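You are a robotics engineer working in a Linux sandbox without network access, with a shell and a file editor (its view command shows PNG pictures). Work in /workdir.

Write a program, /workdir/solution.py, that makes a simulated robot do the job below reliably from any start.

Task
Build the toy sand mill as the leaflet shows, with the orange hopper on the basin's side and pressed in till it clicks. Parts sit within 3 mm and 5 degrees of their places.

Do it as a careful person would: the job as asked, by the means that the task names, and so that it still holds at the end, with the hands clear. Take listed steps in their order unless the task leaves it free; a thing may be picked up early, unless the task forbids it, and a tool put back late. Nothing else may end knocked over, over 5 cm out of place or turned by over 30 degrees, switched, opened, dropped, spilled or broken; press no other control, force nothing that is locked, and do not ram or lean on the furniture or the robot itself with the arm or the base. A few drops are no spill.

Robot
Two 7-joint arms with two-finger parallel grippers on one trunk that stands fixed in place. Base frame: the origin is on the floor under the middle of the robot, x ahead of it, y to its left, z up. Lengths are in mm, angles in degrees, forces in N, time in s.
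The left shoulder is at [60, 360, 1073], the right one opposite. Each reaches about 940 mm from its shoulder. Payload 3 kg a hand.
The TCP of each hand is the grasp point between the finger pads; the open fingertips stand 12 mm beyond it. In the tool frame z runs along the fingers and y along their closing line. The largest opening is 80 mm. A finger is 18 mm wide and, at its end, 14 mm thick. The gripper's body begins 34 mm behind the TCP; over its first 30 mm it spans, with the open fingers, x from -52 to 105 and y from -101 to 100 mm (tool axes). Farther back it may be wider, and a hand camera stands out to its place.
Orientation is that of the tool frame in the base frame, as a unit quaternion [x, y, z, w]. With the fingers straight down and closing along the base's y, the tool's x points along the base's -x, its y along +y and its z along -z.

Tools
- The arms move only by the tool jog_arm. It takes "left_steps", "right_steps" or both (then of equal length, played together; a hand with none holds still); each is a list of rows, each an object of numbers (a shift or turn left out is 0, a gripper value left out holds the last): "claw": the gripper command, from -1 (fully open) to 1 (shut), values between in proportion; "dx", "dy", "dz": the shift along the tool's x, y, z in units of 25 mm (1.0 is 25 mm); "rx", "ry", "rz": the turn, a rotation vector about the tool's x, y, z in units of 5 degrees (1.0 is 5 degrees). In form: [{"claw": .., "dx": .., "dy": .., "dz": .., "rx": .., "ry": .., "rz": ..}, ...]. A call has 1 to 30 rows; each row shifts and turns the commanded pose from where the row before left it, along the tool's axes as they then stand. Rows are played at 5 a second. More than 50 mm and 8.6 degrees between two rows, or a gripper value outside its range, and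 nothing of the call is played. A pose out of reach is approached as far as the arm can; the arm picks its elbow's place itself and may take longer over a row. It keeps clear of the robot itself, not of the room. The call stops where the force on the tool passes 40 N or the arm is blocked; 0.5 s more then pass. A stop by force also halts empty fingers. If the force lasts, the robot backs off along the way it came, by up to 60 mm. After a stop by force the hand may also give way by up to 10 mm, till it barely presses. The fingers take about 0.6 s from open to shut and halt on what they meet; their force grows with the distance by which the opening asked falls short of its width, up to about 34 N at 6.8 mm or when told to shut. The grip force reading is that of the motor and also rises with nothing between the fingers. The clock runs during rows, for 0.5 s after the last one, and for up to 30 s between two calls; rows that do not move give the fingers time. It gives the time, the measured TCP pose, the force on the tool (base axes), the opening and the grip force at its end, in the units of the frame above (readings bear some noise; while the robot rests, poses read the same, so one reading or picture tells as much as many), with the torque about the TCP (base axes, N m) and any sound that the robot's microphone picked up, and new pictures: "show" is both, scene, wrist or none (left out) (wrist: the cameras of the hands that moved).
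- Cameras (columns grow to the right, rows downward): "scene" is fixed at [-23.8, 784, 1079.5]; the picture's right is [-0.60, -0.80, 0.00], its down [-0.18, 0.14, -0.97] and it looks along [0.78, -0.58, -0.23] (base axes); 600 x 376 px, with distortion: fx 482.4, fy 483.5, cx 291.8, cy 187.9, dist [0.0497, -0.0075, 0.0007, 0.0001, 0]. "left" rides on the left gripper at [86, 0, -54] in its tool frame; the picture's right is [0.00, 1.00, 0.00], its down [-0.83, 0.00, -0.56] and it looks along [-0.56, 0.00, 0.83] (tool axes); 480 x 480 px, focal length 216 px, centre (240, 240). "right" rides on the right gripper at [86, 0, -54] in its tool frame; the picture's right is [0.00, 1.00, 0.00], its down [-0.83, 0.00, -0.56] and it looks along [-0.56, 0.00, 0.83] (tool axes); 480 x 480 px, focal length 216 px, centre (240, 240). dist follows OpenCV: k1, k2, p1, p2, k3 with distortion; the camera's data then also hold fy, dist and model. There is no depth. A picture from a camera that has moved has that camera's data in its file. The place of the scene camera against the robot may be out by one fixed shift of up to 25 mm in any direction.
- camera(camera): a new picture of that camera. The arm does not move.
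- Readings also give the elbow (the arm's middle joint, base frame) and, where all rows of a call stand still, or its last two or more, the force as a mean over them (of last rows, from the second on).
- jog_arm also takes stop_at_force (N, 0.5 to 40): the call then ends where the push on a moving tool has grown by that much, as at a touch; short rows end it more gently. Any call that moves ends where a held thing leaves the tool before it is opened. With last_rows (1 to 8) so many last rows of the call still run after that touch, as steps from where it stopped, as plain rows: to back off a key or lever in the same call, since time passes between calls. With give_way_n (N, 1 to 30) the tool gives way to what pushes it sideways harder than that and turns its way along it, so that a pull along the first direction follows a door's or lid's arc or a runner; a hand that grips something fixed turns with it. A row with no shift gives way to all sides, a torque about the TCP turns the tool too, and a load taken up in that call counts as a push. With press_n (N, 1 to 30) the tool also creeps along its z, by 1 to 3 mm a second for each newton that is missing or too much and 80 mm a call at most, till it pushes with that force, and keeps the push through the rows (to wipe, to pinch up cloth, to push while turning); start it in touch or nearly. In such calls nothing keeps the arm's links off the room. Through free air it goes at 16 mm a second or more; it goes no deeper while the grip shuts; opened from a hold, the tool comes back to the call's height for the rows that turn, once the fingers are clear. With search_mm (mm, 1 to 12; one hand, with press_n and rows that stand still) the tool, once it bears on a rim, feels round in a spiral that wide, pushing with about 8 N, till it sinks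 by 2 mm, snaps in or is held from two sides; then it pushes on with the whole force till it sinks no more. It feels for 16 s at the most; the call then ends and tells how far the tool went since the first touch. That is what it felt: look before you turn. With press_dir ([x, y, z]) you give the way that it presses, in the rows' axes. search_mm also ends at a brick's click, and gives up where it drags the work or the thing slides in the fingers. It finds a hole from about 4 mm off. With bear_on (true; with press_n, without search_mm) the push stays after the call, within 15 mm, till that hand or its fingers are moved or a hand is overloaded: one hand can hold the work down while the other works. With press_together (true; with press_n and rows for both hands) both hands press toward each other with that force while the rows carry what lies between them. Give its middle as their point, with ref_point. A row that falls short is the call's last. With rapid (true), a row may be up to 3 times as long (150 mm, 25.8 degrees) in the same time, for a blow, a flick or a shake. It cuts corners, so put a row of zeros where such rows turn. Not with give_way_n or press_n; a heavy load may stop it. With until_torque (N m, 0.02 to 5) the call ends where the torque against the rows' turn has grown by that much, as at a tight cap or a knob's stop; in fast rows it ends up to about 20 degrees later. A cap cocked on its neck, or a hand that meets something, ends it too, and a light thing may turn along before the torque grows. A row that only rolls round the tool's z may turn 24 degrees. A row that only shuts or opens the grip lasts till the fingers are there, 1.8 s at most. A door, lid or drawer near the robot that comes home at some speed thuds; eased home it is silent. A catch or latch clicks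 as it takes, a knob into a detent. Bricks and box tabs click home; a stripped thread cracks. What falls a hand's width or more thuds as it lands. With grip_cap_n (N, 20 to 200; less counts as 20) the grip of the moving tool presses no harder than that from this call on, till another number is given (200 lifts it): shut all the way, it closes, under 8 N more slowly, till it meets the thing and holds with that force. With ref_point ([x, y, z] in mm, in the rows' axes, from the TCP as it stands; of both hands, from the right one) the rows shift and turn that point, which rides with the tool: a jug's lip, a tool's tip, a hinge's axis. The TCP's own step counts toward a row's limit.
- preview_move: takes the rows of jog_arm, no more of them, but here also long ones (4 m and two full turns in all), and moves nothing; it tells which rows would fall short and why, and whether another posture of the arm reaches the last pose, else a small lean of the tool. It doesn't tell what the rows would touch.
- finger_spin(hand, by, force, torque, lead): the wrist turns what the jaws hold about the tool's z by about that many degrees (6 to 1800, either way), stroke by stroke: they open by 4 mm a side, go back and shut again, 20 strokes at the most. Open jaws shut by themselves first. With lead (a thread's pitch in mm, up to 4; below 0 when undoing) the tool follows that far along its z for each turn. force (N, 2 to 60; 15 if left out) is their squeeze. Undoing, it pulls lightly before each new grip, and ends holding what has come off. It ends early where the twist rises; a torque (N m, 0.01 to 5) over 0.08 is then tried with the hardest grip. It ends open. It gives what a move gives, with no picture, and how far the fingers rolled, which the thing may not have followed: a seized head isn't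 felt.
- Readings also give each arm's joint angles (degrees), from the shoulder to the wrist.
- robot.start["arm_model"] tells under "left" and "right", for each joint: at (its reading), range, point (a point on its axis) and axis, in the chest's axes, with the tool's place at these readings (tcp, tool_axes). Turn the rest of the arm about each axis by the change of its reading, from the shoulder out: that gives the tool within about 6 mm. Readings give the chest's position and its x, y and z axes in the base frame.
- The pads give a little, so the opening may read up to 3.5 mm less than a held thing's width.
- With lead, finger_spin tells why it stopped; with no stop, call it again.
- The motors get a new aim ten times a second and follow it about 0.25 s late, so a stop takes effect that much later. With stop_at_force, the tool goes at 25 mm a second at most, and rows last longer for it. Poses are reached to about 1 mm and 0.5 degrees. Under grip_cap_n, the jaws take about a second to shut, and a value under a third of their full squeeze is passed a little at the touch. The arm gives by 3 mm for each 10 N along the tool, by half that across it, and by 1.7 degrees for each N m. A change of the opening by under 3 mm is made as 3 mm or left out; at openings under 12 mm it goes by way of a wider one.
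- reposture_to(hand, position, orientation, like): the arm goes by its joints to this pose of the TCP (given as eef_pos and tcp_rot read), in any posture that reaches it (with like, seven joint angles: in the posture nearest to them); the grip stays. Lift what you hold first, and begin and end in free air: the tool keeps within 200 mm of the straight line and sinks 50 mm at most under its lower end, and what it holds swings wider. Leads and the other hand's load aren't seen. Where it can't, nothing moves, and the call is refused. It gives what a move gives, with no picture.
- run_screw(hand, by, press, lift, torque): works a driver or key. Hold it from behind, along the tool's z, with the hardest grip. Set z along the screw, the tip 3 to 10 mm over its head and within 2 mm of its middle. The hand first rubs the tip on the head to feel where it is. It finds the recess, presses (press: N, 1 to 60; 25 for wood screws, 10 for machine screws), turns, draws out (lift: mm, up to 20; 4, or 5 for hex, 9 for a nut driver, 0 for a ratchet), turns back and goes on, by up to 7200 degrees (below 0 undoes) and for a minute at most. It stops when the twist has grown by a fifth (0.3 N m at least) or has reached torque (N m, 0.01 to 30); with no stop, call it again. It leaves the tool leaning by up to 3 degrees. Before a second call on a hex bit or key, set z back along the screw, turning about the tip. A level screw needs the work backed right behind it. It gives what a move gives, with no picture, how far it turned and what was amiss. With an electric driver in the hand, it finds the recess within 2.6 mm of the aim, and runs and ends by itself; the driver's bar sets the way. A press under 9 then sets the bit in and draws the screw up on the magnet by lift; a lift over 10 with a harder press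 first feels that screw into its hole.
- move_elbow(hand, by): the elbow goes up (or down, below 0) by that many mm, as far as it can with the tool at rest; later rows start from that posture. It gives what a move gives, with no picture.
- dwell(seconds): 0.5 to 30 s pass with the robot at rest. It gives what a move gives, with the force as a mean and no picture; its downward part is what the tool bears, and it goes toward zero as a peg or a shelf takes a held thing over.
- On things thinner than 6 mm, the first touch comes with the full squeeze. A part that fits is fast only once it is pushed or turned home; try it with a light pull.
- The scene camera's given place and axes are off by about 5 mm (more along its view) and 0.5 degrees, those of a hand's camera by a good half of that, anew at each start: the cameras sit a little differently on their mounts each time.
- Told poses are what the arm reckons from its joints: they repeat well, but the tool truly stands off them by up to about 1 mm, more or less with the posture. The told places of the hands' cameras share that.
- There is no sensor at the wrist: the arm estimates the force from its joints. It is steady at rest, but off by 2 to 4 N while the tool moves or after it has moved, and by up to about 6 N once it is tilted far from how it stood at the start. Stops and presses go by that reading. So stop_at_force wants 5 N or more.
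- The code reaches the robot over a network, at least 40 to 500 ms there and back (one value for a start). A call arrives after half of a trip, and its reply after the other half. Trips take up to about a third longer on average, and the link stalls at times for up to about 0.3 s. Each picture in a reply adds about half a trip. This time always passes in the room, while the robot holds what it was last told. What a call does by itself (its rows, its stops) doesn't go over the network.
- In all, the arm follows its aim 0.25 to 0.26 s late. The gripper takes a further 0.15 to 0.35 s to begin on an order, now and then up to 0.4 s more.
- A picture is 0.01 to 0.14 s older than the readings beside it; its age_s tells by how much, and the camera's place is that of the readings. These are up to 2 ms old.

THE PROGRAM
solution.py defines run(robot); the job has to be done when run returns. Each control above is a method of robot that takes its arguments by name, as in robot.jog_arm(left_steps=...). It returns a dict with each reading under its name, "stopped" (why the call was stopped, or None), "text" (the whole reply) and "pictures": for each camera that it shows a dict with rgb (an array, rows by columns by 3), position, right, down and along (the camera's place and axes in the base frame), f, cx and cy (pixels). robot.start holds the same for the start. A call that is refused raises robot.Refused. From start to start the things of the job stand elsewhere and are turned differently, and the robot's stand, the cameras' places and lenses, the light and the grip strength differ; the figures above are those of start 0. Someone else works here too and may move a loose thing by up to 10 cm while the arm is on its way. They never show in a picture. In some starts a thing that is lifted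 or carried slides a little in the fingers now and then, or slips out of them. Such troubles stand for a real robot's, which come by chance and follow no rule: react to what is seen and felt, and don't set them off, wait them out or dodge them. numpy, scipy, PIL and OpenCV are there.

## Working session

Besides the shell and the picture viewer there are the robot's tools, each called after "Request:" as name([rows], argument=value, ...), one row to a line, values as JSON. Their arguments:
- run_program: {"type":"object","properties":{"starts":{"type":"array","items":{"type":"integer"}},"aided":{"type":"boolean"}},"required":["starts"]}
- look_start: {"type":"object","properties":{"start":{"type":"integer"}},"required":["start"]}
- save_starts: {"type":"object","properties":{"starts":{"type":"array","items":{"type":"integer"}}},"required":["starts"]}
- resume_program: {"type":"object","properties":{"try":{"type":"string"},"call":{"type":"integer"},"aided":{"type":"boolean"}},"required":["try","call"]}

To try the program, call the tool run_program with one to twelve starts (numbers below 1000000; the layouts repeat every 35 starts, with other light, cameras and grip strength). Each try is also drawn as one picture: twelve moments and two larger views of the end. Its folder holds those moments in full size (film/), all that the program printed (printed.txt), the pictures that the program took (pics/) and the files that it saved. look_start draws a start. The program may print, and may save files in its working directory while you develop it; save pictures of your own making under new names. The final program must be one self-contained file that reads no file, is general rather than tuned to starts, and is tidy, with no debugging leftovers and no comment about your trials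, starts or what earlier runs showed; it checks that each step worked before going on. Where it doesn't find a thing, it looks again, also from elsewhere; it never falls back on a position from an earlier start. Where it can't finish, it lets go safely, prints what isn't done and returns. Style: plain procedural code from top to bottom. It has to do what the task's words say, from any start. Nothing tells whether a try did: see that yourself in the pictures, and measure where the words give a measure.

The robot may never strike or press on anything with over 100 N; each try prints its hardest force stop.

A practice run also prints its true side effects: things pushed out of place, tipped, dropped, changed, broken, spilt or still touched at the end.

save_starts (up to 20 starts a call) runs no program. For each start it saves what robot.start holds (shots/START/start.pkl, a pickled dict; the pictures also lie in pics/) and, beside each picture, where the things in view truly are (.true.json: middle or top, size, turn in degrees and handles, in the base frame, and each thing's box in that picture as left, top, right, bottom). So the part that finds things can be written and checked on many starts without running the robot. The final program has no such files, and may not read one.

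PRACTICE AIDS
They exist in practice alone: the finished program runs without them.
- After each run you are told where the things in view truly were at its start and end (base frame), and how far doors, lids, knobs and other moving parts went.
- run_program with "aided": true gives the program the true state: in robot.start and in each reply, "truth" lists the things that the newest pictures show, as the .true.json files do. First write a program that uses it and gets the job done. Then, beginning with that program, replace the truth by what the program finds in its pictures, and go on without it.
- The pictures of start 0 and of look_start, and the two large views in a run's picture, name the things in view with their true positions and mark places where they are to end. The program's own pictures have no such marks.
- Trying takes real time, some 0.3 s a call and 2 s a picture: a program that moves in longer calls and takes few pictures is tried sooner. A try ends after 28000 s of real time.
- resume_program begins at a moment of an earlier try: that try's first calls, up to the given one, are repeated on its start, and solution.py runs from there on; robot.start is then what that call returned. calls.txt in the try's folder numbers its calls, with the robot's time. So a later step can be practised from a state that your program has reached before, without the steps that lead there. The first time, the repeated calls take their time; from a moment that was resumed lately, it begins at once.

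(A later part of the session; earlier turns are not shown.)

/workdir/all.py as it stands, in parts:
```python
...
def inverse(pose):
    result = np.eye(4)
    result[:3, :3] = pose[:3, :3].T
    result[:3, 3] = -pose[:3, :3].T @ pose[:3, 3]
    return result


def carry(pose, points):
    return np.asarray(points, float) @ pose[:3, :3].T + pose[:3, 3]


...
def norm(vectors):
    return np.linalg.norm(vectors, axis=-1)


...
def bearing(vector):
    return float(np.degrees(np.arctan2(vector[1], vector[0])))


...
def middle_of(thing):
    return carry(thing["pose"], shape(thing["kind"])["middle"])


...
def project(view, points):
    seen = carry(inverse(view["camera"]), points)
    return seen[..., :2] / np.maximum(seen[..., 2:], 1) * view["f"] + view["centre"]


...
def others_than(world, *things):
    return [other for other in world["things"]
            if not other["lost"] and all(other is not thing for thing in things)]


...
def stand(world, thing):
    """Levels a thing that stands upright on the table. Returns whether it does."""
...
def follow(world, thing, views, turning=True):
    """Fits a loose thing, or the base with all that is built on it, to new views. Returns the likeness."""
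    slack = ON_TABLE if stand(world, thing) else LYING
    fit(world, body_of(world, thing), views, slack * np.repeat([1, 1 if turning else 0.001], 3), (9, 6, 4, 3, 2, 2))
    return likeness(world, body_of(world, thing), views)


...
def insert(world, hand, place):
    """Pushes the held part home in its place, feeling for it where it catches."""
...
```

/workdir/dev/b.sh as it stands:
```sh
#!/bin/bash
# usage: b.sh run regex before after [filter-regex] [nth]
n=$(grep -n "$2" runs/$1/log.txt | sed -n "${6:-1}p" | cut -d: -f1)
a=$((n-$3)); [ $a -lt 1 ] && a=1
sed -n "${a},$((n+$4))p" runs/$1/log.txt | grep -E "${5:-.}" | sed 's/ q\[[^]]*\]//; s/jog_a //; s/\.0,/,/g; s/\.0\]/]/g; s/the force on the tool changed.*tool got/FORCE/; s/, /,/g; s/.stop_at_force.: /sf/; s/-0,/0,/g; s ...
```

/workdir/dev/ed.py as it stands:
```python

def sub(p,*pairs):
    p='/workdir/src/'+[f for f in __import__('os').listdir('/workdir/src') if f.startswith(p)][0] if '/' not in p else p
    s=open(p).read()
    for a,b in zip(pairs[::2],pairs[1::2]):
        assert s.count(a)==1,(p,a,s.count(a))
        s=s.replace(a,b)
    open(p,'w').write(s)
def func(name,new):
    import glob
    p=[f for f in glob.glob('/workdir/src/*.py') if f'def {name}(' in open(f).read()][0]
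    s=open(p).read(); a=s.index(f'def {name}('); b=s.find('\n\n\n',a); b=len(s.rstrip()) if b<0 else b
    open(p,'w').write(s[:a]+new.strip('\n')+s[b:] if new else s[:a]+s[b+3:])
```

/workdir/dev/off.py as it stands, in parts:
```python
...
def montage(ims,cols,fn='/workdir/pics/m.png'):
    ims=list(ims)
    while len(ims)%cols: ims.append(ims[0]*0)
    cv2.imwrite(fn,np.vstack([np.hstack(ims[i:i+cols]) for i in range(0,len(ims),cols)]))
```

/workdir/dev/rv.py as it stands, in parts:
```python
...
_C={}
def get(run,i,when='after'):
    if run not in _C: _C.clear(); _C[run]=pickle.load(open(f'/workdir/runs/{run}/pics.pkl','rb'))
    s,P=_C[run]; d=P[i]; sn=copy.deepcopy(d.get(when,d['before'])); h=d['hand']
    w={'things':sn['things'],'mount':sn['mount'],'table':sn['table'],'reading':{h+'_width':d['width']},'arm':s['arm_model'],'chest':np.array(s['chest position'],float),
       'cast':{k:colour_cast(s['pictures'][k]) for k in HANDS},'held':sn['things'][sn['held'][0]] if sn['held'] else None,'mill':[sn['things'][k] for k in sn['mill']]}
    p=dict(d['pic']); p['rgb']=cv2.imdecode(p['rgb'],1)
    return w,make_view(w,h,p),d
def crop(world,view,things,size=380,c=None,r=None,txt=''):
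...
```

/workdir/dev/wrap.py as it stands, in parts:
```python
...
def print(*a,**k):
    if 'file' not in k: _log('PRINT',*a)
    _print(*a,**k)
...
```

View /workdir/pics/m.png

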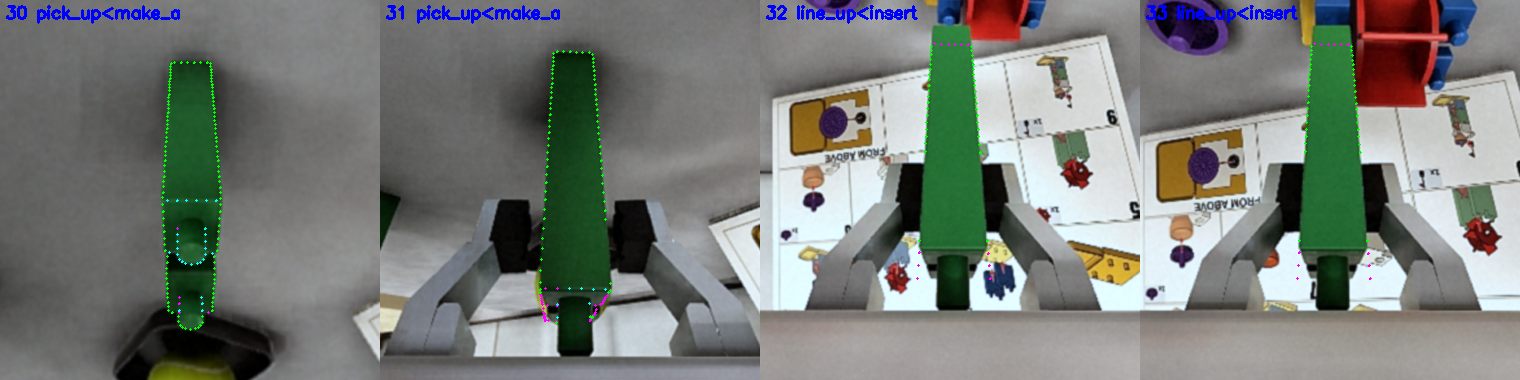

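```bash
cd /workdir && cat dev/reg.py dev/reg2.py dev/reg2s.py; du -sh runs
```

```text
"""regression of single-view fits on logged pick_up pictures"""
import sys; sys.path.insert(0,'/workdir/dev')
from rv import *
import rv,collections
R=collections.defaultdict(list); S=[]
for run in sys.argv[1:]:
    run=run.split('/')[-1]; get(run,0); P=rv._C[run][1]; first=True
    for i,d in enumerate(P):
        if not d['who'].startswith('pick_up'): continue
        w,v,d=get(run,i,'before'); T=true_things(d['truth'])
        if first:
            first=False
            for t in w['things']:
                e=err(t,T)
                if e is not None and t['kind'] not in('leaflet',) and (3<norm(e[0])<60 or 4<e[1] and norm(e[0])<60): S.append(f"{run[-7:]} {t['kind']} {norm(e[0]):.0f}mm {e[1]:.0f}deg")
                if t['lost']: S.append(run[-7:]+' lost '+t['kind'])
        th=min(w['things'],key=lambda t:norm((t['pose']-v['tool'])[:2,3]))
        if not stand(w,th): continue
        c=[t for t in T if t['kind']==th['kind']]
        if not c: continue
        t=min(c,key=lambda t:gap(t['pose'],th['pose'])[0])
        if gap(t['pose'],th['pose'])[0]>10: continue
        second=P[i-1]['who'].startswith('pick_up')
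        m=follow(w,[th],[v]); e=err(th,T)
        R[th['kind'],second].append((norm(e[0][:2]),e[1],m))
for k in sorted(R):
    a=np.array(R[k]); print(k,len(a),'pos',a[:,0].mean().round(2),a[:,0].max().round(1),'ang',a[:,1].mean().round(2),a[:,1].max().round(1),'like',a[:,2].mean().round(2),np.sort(a[:,2])[:3].round(2))
print(S)
"""stats for review and measure_held on logged pictures"""
import sys; sys.path.insert(0,'/workdir/dev')
from rv import *
import rv,collections
R=collections.defaultdict(list); H=[]
for run in sys.argv[2:]:
    run=run.split('/')[-1]; get(run,0); P=rv._C[run][1]
    for i,d in enumerate(P):
        if not d['who'].startswith(('pick_up','line_up','set_down','insert')): continue
        w,v,d=get(run,i,'before'); T=true_things(d['truth'])
        th=w['held']
        if th:
            if not P[i-1]['before']['held']: ih=th['in_hand']
            th['pose']=v['tool']@ih; tr=[t for t in d['truth'] if TNAMES.get(t['name'])==th['kind']]
            tr=min(tr,key=lambda t:norm(t['centre']-middle_of(th)))
            p0=th['pose']; l0=likeness(w,[th],[v]); e0=norm(tr['centre']-middle_of(th)); pts=carry(inverse(p0),visible_edges(w,v,th)[0])
            fit(w,[th],[v],slack_of(4,.4,4,1,3,1),(12,9,7,5,4,3,3,2),v['tool']@turn('y',bearing(ih[[2,0],2])))
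            px=norm(project(v,carry(p0,pts))-project(v,carry(th['pose'],pts))).mean()
            H.append((run,i,d['who'][:6],th['kind'],l0,likeness(w,[th],[v]),e0,norm(tr['centre']-middle_of(th)),px,gap(p0,th['pose'])[1]))
            if H[-1][6]<H[-1][7]: th['pose']=p0
        if d['who'].startswith('insert'): continue
        for things in [w['mill']]+[[t] for t in others_than(w,th,*w['mill'])]:
            k=things[0]['kind']; e=err(things[0],T)
            if k=='leaflet' or e is None or norm(e[0])>3 or norm((things[0]['pose']-v['tool'])[:2,3])>260: continue
            c,p=sum(colour_share(w,v,t) for t in things)
            if p>300: R[k].append((likeness(w,things,[v]),c/p,p,int(run.split('start')[1]),i))
pickle.dump((R,H),open(sys.argv[1],'wb'))
import pickle,numpy as np,collections
np.set_printoptions(suppress=True,linewidth=200)
R=collections.defaultdict(list);H=[]
for f in 'ab':
    r,h=pickle.load(open(f'/tmp/{f}.pkl','rb')); H+=h
    for k in r: R[k]+=r[k]
for k in R:
    a=np.array(R[k]); a=a[np.argsort(a[:,0])]; print(k,len(a),np.percentile(a[:,0],[5,50]).round(2),a[:3].round(2).tolist())
for k in sorted({h[3] for h in H}):
    a=np.array([h[4:] for h in H if h[3]==k and h[6]<2.5]); print(k,len(a),'l0',np.percentile(a[:,0],[0,10,50]).round(2),'gain',np.percentile(a[:,1]-a[:,0],[50,90,100]).round(2),'e0',a[:,2].mean().round(2),'e1',a[:,3].mean().round(2),a[:,3].max().round(1),'px',np.percentile(a[:,4],[50,90,100]).round(1),'ang',np.percentile(a[:,5],[50,90,100]).round(1))
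for h in H:
    if h[6]>=2.5 and h[2]!='insert': print(h[0][2:],*h[1:4],np.round(h[4:],2).tolist())
1.7G	runs
```

```bash
cd /workdir && export OMP_NUM_THREADS=1 OPENBLAS_NUM_THREADS=1 && grep -n "PRINT\|PLAN\|hunt" runs/013_start12/log.txt | sed -n '14,50p' | sed 's/, /,/g' | cut -c1-190; grep -n "PRINT\|PLAN\|hunt" runs/013_start9/log.txt | sed -n '14,50p' | sed 's/, /,/g' | cut -c1-190
```

```text
57:PLAN blue mid [495.0,58.5,773.7] yaw 53.9 tilt 0.0 left width 52 lean 15 cost 0.4 to [612.4,148.7,752.2] yaw 116.3 tilt 0.1 True
94:PLAN blue mid [476.0,151.8,773.7] yaw -176.3 tilt 0.0 left width 52 lean 0 cost 0.6 to [664.6,175.0,751.7] yaw 116.6 tilt 0.1 True
128:PLAN wheel mid [672.6,524.0,771.8] yaw -58.4 tilt 0.0 left width 32 lean 0 cost 1.0 to [636.3,160.9,803.5] yaw 116.1 tilt 0.0 True
162:PLAN green mid [680.6,34.2,785.7] yaw -164.4 tilt 0.0 right width 52 lean 0 cost 0.0 to [610.9,148.8,812.9] yaw 116.1 tilt 0.0 True
201:PLAN green mid [665.4,-186.3,785.7] yaw -36.6 tilt 0.0 right width 52 lean 15 cost 1.6 to [662.5,173.8,812.3] yaw 116.2 tilt 0.0 True
215:PRINT Setback: the green frame slipped out of the fingers
230:     hunt green mid [672.4,-150.3,785.3] yaw -42.3 tilt 0.1 0.89 | true [672.0,-150.0,785.0] yaw -42.0 tilt 0 z [738.0,833.0]
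231:PLAN green mid [672.4,-150.3,785.7] yaw -42.3 tilt 0.0 left width 52 lean 0 cost 1.0 to [662.5,173.8,812.3] yaw 116.2 tilt 0.0 True
271:PLAN wheel mid [764.8,-56.1,771.8] yaw 17.4 tilt 0.0 right width 32 lean 0 cost 1.1 to [636.9,161.1,888.2] yaw 115.5 tilt 0.0 True
308:PLAN hopper mid [803.6,106.4,765.3] yaw 13.1 tilt 0.0 left width 58 lean 0 cost 2.8 to [565.0,0.0,738.1] yaw 0.0 tilt 0.0 False
335:PLAN bridge mid [523.8,337.8,764.2] yaw 93.8 tilt 0.0 left width 74 lean 15 cost 1.5 to [636.4,161.3,896.2] yaw 116.6 tilt 0.0 True
353:PRINT Setback: the mill left its place
373:     hunt base mid [623.4,189.6,751.1] yaw 116.1 tilt 0.1 0.65 | true [622.0,189.0,750.0] yaw 116.0 tilt 0 z [738.0,763.0]
385:     hunt bridge mid [858.0,314.3,791.2] yaw -175.1 tilt 22.3 0.39 | true [840.0,-125.0,775.0] yaw 148.0 tilt 20 z [738.0,812.0]
408:     hunt bridge mid [841.7,-124.9,775.9] yaw 147.4 tilt 19.5 0.93 | true [840.0,-125.0,775.0] yaw 148.0 tilt 20 z [738.0,812.0]
409:PLAN bridge mid [841.7,-124.9,775.9] yaw 147.4 tilt 19.5 right width 42 lean 30 cost 3.1 to [670.0,-120.0,738.1] yaw -90.0 tilt 0.0 False
435:PLAN bridge mid [670.3,-116.8,764.2] yaw -90.3 tilt 0.0 right width 74 lean 0 cost 1.2 to [637.2,161.2,896.6] yaw 116.1 tilt 0.1 True
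471:PLAN hopper mid [565.5,0.5,765.3] yaw 29.9 tilt 0.0 left width 58 lean 0 cost 0.0 to [626.7,181.3,935.3] yaw 116.1 tilt 0.0 True
509:PLAN strainer mid [588.9,-269.9,755.1] yaw -5.3 tilt 0.0 right width 14 lean 15 cost 1.4 to [628.1,180.7,979.5] yaw 115.8 tilt 0.1 True
546:PLAN flag mid [496.8,455.1,780.9] yaw -113.7 tilt 0.0 left width 5 lean 0 cost 0.4 to [652.2,129.5,937.0] yaw 116.1 tilt 0.1 True
565:PRINT Setback: the flag slipped out of the fingers
576:     hunt flag mid [668.6,412.7,745.8] yaw 105.6 tilt 90.1 0.9 | true [668.0,412.0,745.0] yaw 106.0 tilt 90 z [729.0,761.0]
577:PLAN flag mid [668.6,412.7,745.8] yaw 105.6 tilt 90.1 left width 20 lean 45 cost 3.2 to [535.0,-30.0,740.6] yaw -119.4 tilt 15.0 False
586:PRINT Setback: the flag left its place
598:     hunt flag mid [668.2,412.7,746.0] yaw 105.7 tilt 90.3 0.87 | true [668.0,412.0,745.0] yaw 106.0 tilt 90 z [729.0,761.0]
599:PLAN flag mid [668.2,412.7,746.0] yaw 105.7 tilt 90.3 left width 20 lean 45 cost 3.3 to [535.0,-30.0,740.6] yaw -119.4 tilt 15.0 False
607:PRINT Setback: the flag left its place
621:     hunt flag mid [668.4,412.6,745.6] yaw 105.7 tilt 89.9 0.86 | true [668.0,412.0,745.0] yaw 106.0 tilt 90 z [729.0,761.0]
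622:PLAN flag mid [668.4,412.6,745.6] yaw 105.7 tilt 89.9 left width 20 lean 45 cost 3.2 to [535.0,-30.0,740.6] yaw -119.4 tilt 15.0 False
630:PRINT Setback: the flag left its place
643:     hunt flag mid [668.3,412.7,745.6] yaw 105.7 tilt 90.2 0.89 | true [668.0,412.0,745.0] yaw 106.0 tilt 90 z [729.0,761.0]
644:PLAN flag mid [668.3,412.7,745.6] yaw 105.7 tilt 90.2 left width 20 lean 45 cost 3.3 to [535.0,-30.0,740.6] yaw -119.4 tilt 15.0 False
654:PRINT Setback: the flag left its place
665:     hunt flag mid [668.6,412.6,745.8] yaw 105.7 tilt 90.3 0.87 | true [668.0,412.0,745.0] yaw 106.0 tilt 90 z [729.0,761.0]
666:PLAN flag mid [668.6,412.6,745.8] yaw 105.7 tilt 90.3 left width 20 lean 45 cost 3.2 to [535.0,-30.0,740.6] yaw -119.4 tilt 15.0 False
675:PRINT Setback: the flag left its place
687:     hunt flag mid [668.3,412.7,745.8] yaw 105.7 tilt 90.4 0.88 | true [668.0,412.0,745.0] yaw 106.0 tilt 90 z [729.0,761.0]
56:PLAN blue mid [616.0,272.8,771.3] yaw -126.2 tilt 0.0 left width 52 lean 0 cost 0.0 to [750.9,107.3,749.7] yaw 169.9 tilt 0.2 True
90:PLAN bridge mid [733.3,270.2,761.8] yaw -177.4 tilt 0.0 left width 74 lean 0 cost 3.3 to [640.0,300.0,735.7] yaw 45.0 tilt 0.0 False
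116:PLAN blue mid [491.3,111.4,771.3] yaw 166.8 tilt 0.0 left width 52 lean 0 cost 0.2 to [760.2,163.9,749.5] yaw 169.8 tilt 0.0 True
152:PLAN wheel mid [718.7,413.8,769.3] yaw -21.9 tilt 0.0 left width 32 lean 0 cost 0.4 to [754.9,133.5,801.5] yaw 169.5 tilt 0.0 True
187:PLAN green mid [734.9,-125.9,783.3] yaw 131.1 tilt 0.0 left width 16 lean 15 cost 0.7 to [750.3,106.1,809.4] yaw 169.7 tilt 0.0 True
273:PRINT Setback: the green frame does not go home
296:     hunt green mid [688.9,-104.5,783.5] yaw 1.0 tilt 0.2 0.94 | true [689.0,-104.0,783.0] yaw 1.0 tilt 0 z [736.0,831.0]
297:PLAN green mid [688.9,-104.5,783.3] yaw 1.0 tilt 0.0 left width 52 lean 0 cost 0.1 to [752.7,104.2,810.3] yaw 170.3 tilt 0.0 True
320:PRINT Setback: the mill left its place
342:     hunt base mid [727.3,138.3,748.1] yaw 171.1 tilt 0.1 0.76 | true [727.0,138.0,748.0] yaw 171.0 tilt 0 z [736.0,761.0]
355:     hunt green mid [677.7,158.7,789.9] yaw -8.9 tilt 0.8 0.67 | true [677.0,159.0,789.0] yaw -9.0 tilt 0 z [742.0,837.0]
356:PLAN green mid [677.7,158.7,789.9] yaw -8.9 tilt 0.8 left width 16 lean 0 cost 0.3 to [754.1,104.8,809.6] yaw 171.1 tilt 0.1 True
391:PLAN green mid [684.0,-293.2,783.3] yaw 178.6 tilt 0.0 right width 52 lean 0 cost 2.7 to [535.0,135.0,735.7] yaw 0.0 tilt 0.0 False
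417:PLAN green mid [536.0,136.0,783.3] yaw -0.1 tilt 0.0 left width 52 lean 0 cost 0.2 to [762.5,162.2,809.7] yaw 171.2 tilt 0.0 True
453:PLAN wheel mid [592.8,3.9,769.3] yaw -92.8 tilt 0.0 left width 32 lean 0 cost 1.0 to [758.4,132.7,885.8] yaw 170.8 tilt 0.0 True
487:PLAN bridge mid [638.1,297.9,761.8] yaw 44.8 tilt 0.0 left width 74 lean 0 cost 0.4 to [758.4,132.8,893.8] yaw 170.8 tilt 0.0 True
526:PLAN hopper mid [518.3,-210.4,762.9] yaw 2.9 tilt 0.0 left width 58 lean 0 cost 0.2 to [736.6,136.6,932.7] yaw 171.3 tilt 0.0 True
559:PLAN strainer mid [766.0,-4.6,752.7] yaw 0.6 tilt 0.0 left width 14 lean 15 cost 1.8 to [737.0,136.1,977.1] yaw 171.0 tilt 0.1 True
595:PLAN flag mid [842.3,519.5,778.5] yaw 54.7 tilt 0.0 left width 5 lean 0 cost 1.7 to [792.9,127.7,935.0] yaw 171.3 tilt 0.1 True
```

```bash
cd /workdir && export OMP_NUM_THREADS=1 OPENBLAS_NUM_THREADS=1 && bash dev/b.sh 013_start12 "mill left" 7 13; bash dev/b.sh 013_start9 "mill left" 6 0;  bash dev/b.sh 013_start12 "flag slipped" 9 21 "fit|PIC|left the"
```

```text
232 l pick_up<make_a_move  t439.7 p[523.5,340.4,784.1] F[-0.1,-1.2,-3.8] w74.1 g33.1  
233 l travel<bring_over  t440.5 p[523.5,340.9,796.3] F[1.6,-0.5,-2.9] w74.1 g32.9  
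234 l travel<bring_over  t446.5 p[635.4,160.9,997.8] F[0.72,0.64,-1.71] w74.1 g33.1  
235 PIC 55 left line_up<insert
     held bridge mid [637,158.2,993.6] yaw 116.5 tilt 0.3 in hand [-8.2,0,29.1] like 0.8 | true [636,158,993] yaw 117.0 tilt 0 z [966,1019]
     fit follow locate 7 base mid [622.9,190.1,751] yaw 116.3 tilt 0.0 moved [0.6,0.5,0.4] [0,0,-0.4] like 0.57 | true [622,189,750] yaw 116.0 tilt 0 z [738,763]
     fit locate line_up 2 green mid [610.9,149.2,860.1] yaw -63.7 tilt 0.0 moved [0,0.2,0] [0,0,0] like 0.24 | true [610,148,859] yaw 116.0 tilt 0 z [812,907]
PRINT Setback: the mill left its place
236 l travel<bring_over  t448.6 p[634.6,160.2,1092.9] F[0.6,-0.1,-1.8] w74.1 g33.1  
237 l travel<bring_over  t451.0 p[654.8,135.1,1092.6] F[1.12,-0.25,-2.08] w74.1 g32.9  
238 PIC 56 left set_down<set_aside
     held bridge mid [654.7,131.6,1088.3] yaw 90.1 tilt 0.3 in hand [-8.2,0,29.1] like 0.79 | true [654,131,1088] yaw 90.0 tilt 0 z [1061,1114]
239 l set_down<set_aside {sf7} t458.2 p[654.9,135.3,945.2] F[0.6,-0.2,0] w74.1 g32.5 stopped in row 21 (left hand): FORCE"}
240 l set_down<set_aside {sf5} t459.6 p[655.3,134.6,944.9] F[0.3,-1.6,0.3] w74.1 g33.0 stopped in row 4 (left hand): FORCE"}
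241 l set_fingers<let_go  t461.2 p[654.8,135.4,945.3] F[0.53,-0.49,-0.02] w80.1 g0.1  
242 l let_go<set_down  t463.4 p[654.6,136,1000.7] F[0.8,0.5,-2.3] w80.1 g0.1  {'heard': 'thud'}
243 PIC 57 left set_down<set_aside
     fit follow set_dow 1 bridge mid [655,132.4,940.5] yaw 90.0 tilt 6.3 moved [-0.3,1.3,-0.3] [-5.1,-3.5,-0.2] like 0.09 | true [840,-125,775] yaw 148.0 tilt 20 z [738,812]
244 l travel<look_around  t465.0 p[654.6,136.5,1062.2] F[0,-0.6,-1] w80.1 g0.1  
245 l travel<look_around  t467.4 p[619.8,241.1,1061.2] F[0.3,0.08,-0.86] w80.1 g0.0  
246 PIC 58 left look_around<find_again
     fit locate line_up 1 blue mid [754.1,104.6,785.4] yaw 171.3 tilt 0.0 moved [0.2,-0.4,0] [0,0,0.2] like 0.74 | true [754,105,785] yaw -9.0 tilt 0 z [750,821]
202 l line_up<insert {sf7} t446.2 p[753.4,104.2,892.1] F[-1.1,0.8,-1.2] w51.9 g26.0  
203 PIC 52 left line_up<insert
     held green mid [753.3,104.3,875.4] yaw 171.4 tilt 0.1 in hand [0.4,0.1,64.8] like 0.7 | true [753,104,875] yaw -9.0 tilt 0 z [827,922]
     fit follow locate 4 base mid [727.1,138.1,747.8] yaw 171.0 tilt 0.0 moved [-0.1,-0.4,-0.4] [0,0,-0.1] like 0.52 | true [727,138,748] yaw 171.0 tilt 0 z [736,761]
     fit locate line_up 1 blue mid [753.9,104.5,784.9] yaw 171.0 tilt 0.0 moved [0.2,0,0] [0,0,0] like 0.22 | true [754,105,785] yaw -9.0 tilt 0 z [750,821]
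PRINT Setback: the mill left its place
388 PIC 89 left pick_up<make_a_move
     fit follow sight 1 flag mid [497,454.9,780.9] yaw -110.4 tilt 0.0 moved [0.2,-0.2,0] [0,0,3.3] like 0.61 | true [496,455,781] yaw -116.0 tilt 0 z [738,824]
390 PIC 90 left pick_up<make_a_move
     fit follow sight 1 flag mid [497.1,454.9,781.1] yaw -110.4 tilt 0.0 moved [0.1,0,0.1] [0,0,0] like 0.78 | true [496,455,781] yaw -116.0 tilt 0 z [738,824]
394 l travel<bring_over  t756.2 p[603.3,357.9,977.8] F[-0.8,-0.3,-2] w0.0 g25.4 stopped in row 19 (left hand): the held thing left the tool; the commanded pose is now the measured one {'heard': 'thud','stopped in row 19 (left hand)': 'the h
398 PIC 91 left look_around<find_again
401 PIC 92 left look_around<find_again
404 PIC 93 left look_around<find_again
408 PIC 94 left pick_up<make_a_move
     fit follow sight 1 flag mid [668.2,412.7,746.8] yaw 105.9 tilt 90.8 moved [-0.3,-0.1,1] [0.6,0.3,1.3] like 0.73 | true [668,412,745] yaw 106.0 tilt 90 z [729,761]
410 PIC 95 left pick_up<make_a_move
     fit follow sight 1 flag mid [667.8,412.6,746.7] yaw 105.9 tilt 90.8 moved [-0.5,-0.1,0] [0,0,0] like 0.25 | true [668,412,745] yaw 106.0 tilt 90 z [729,761]
```

```bash
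cd /workdir && export OMP_NUM_THREADS=1 OPENBLAS_NUM_THREADS=1 && cat > /tmp/v.py <<'EOF'
import sys; sys.path.insert(0,'/workdir/dev')
from rv import *
ims=[]
for run,i in eval(sys.argv[1]):
    w,v,d=get(run,i,'after')
    for t in w['things']: t['lost']=False
    ims.append(crop(w,v,others_than(w),480,(240,240),240,f"{i} {d['who']}"))
montage(ims,min(4,len(ims)))
EOF
cp /tmp/v.py dev/v.py; python3 dev/v.py "[('013_start12',55),('013_start9',52),('013_start12',89),('013_start12',95)]"
```

```text
(no output)
```

View /workdir/pics/m.png

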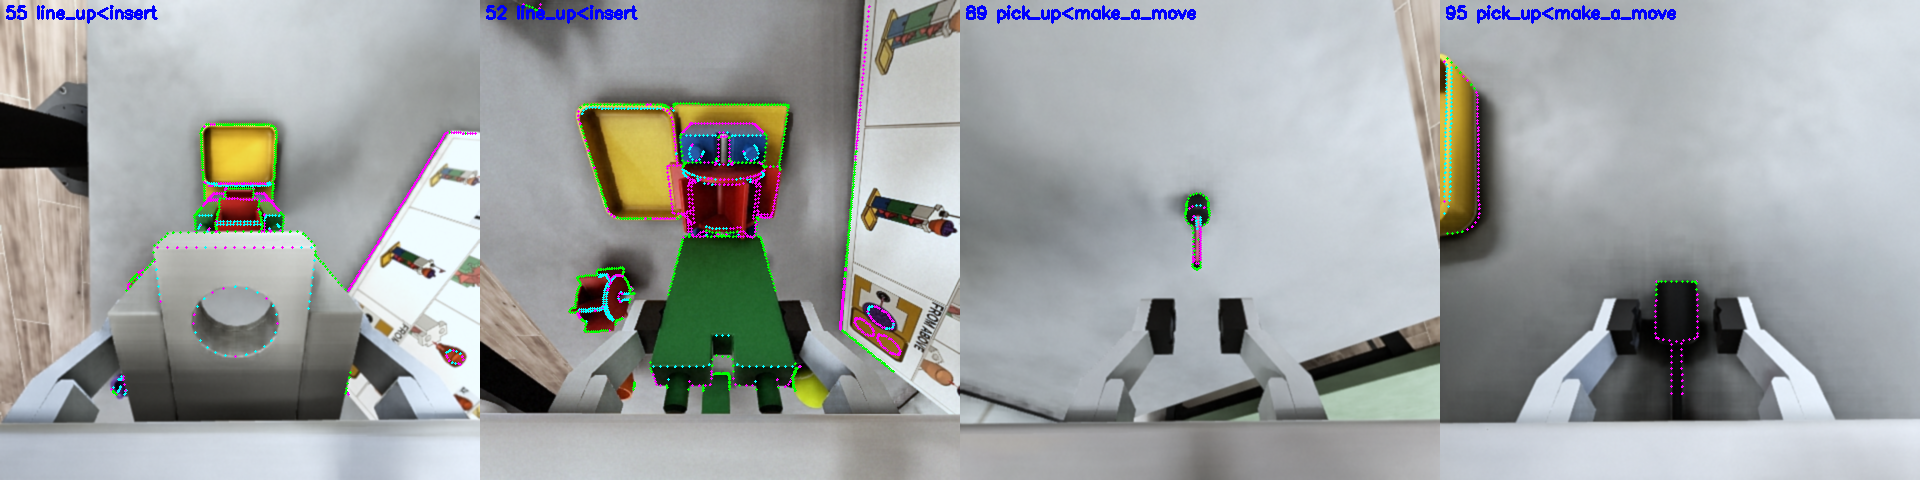

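```bash
cd /workdir && export OMP_NUM_THREADS=1 OPENBLAS_NUM_THREADS=1 && python3 - <<'EOF'
import sys; sys.path.insert(0,'/workdir/dev')
from ed import *
sub('/workdir/dev/rv.py',"    p=dict(d['pic']);","""    w['setbacks']=0; w['mill']=w['mill'] or [t for t in w['things'] if t['kind']=='base']
    for t in w['things']:
        if 'place' not in t: t['place']=inverse(w['mill'][0]['pose'])@t['pose'] if any(t is m for m in w['mill']) else np.eye(4)
    p=dict(d['pic']);""")
EOF
cat > /tmp/f.py <<'EOF'
import sys; sys.path.insert(0,'/workdir/dev')
from rv import *
import rv
ims=[]
for run in sorted(glob.glob('runs/009*')+glob.glob('runs/01[013]*')):
    run=run[5:]; get(run,0); P=rv._C[run][1]
    for i,d in enumerate(P):
        if not d['who'].startswith('pick_up') or P[i-1]['who'].startswith('pick_up'): continue
        sn=d['before']; pos=np.array(d['pic']['position'])
        w,v,d=get(run,i,'before'); th=min(w['things'],key=lambda t:norm((t['pose']-v['tool'])[:2,3]))
        if th['kind']!='flag' or not stand(w,th): continue
        T=[t for t in d['truth'] if t['name']=='pink flag'][0]
        if norm(middle_of(th)-T['centre'])>10: continue
        e=lambda: (bearing(th['pose'][:3,0])-T['yaw']+180)%360-180
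        e0=e(); m=follow(w,th,[v]); print(run,i,round(e0,1),round(e(),1),round(m,2),'rel',round((bearing(th['pose'][:3,0])-bearing(v['tool'][:3,0]))%360),'h',round(v['tool'][2,3]-w['table']))
        c=project(v,carry(th['pose'],[[6,0,60]]))[0]
        ims.append(crop(w,v,[],300,c,45,txt=f"{run[-7:]} {e():.1f}"))
montage(ims,6)
EOF
python3 /tmp/f.py
```

```text
009_start4 80 -0.2 0.7 0.51 rel 1 h 112
009_start7 80 -0.4 -0.3 0.92 rel 180 h 113
010_start0 14 -1.0 -0.8 0.94 rel 180 h 126
010_start0 72 0.2 0.2 0.86 rel 180 h 203
010_start1 36 1.4 -0.8 0.83 rel 358 h 128
010_start1 84 -0.7 0.3 0.95 rel 181 h 125
010_start14 84 -0.3 -0.5 0.84 rel 150 h 249
011_start10 30 1.3 -0.1 0.95 rel 179 h 128
011_start10 69 1.7 0.2 0.94 rel 179 h 126
011_start11 61 0.7 0.5 0.56 rel 360 h 125
011_start12 74 2.1 -0.1 0.57 rel 358 h 126
011_start3 71 1.3 -0.7 0.63 rel 358 h 125
011_start5 76 -0.0 -0.5 0.95 rel 179 h 125
011_start6 61 1.3 -0.4 0.93 rel 178 h 126
011_start8 73 -0.8 0.0 0.89 rel 181 h 125
013_start12 89 2.3 5.6 0.59 rel 3 h 126
013_start9 100 -1.3 0.1 0.96 rel 182 h 124
```

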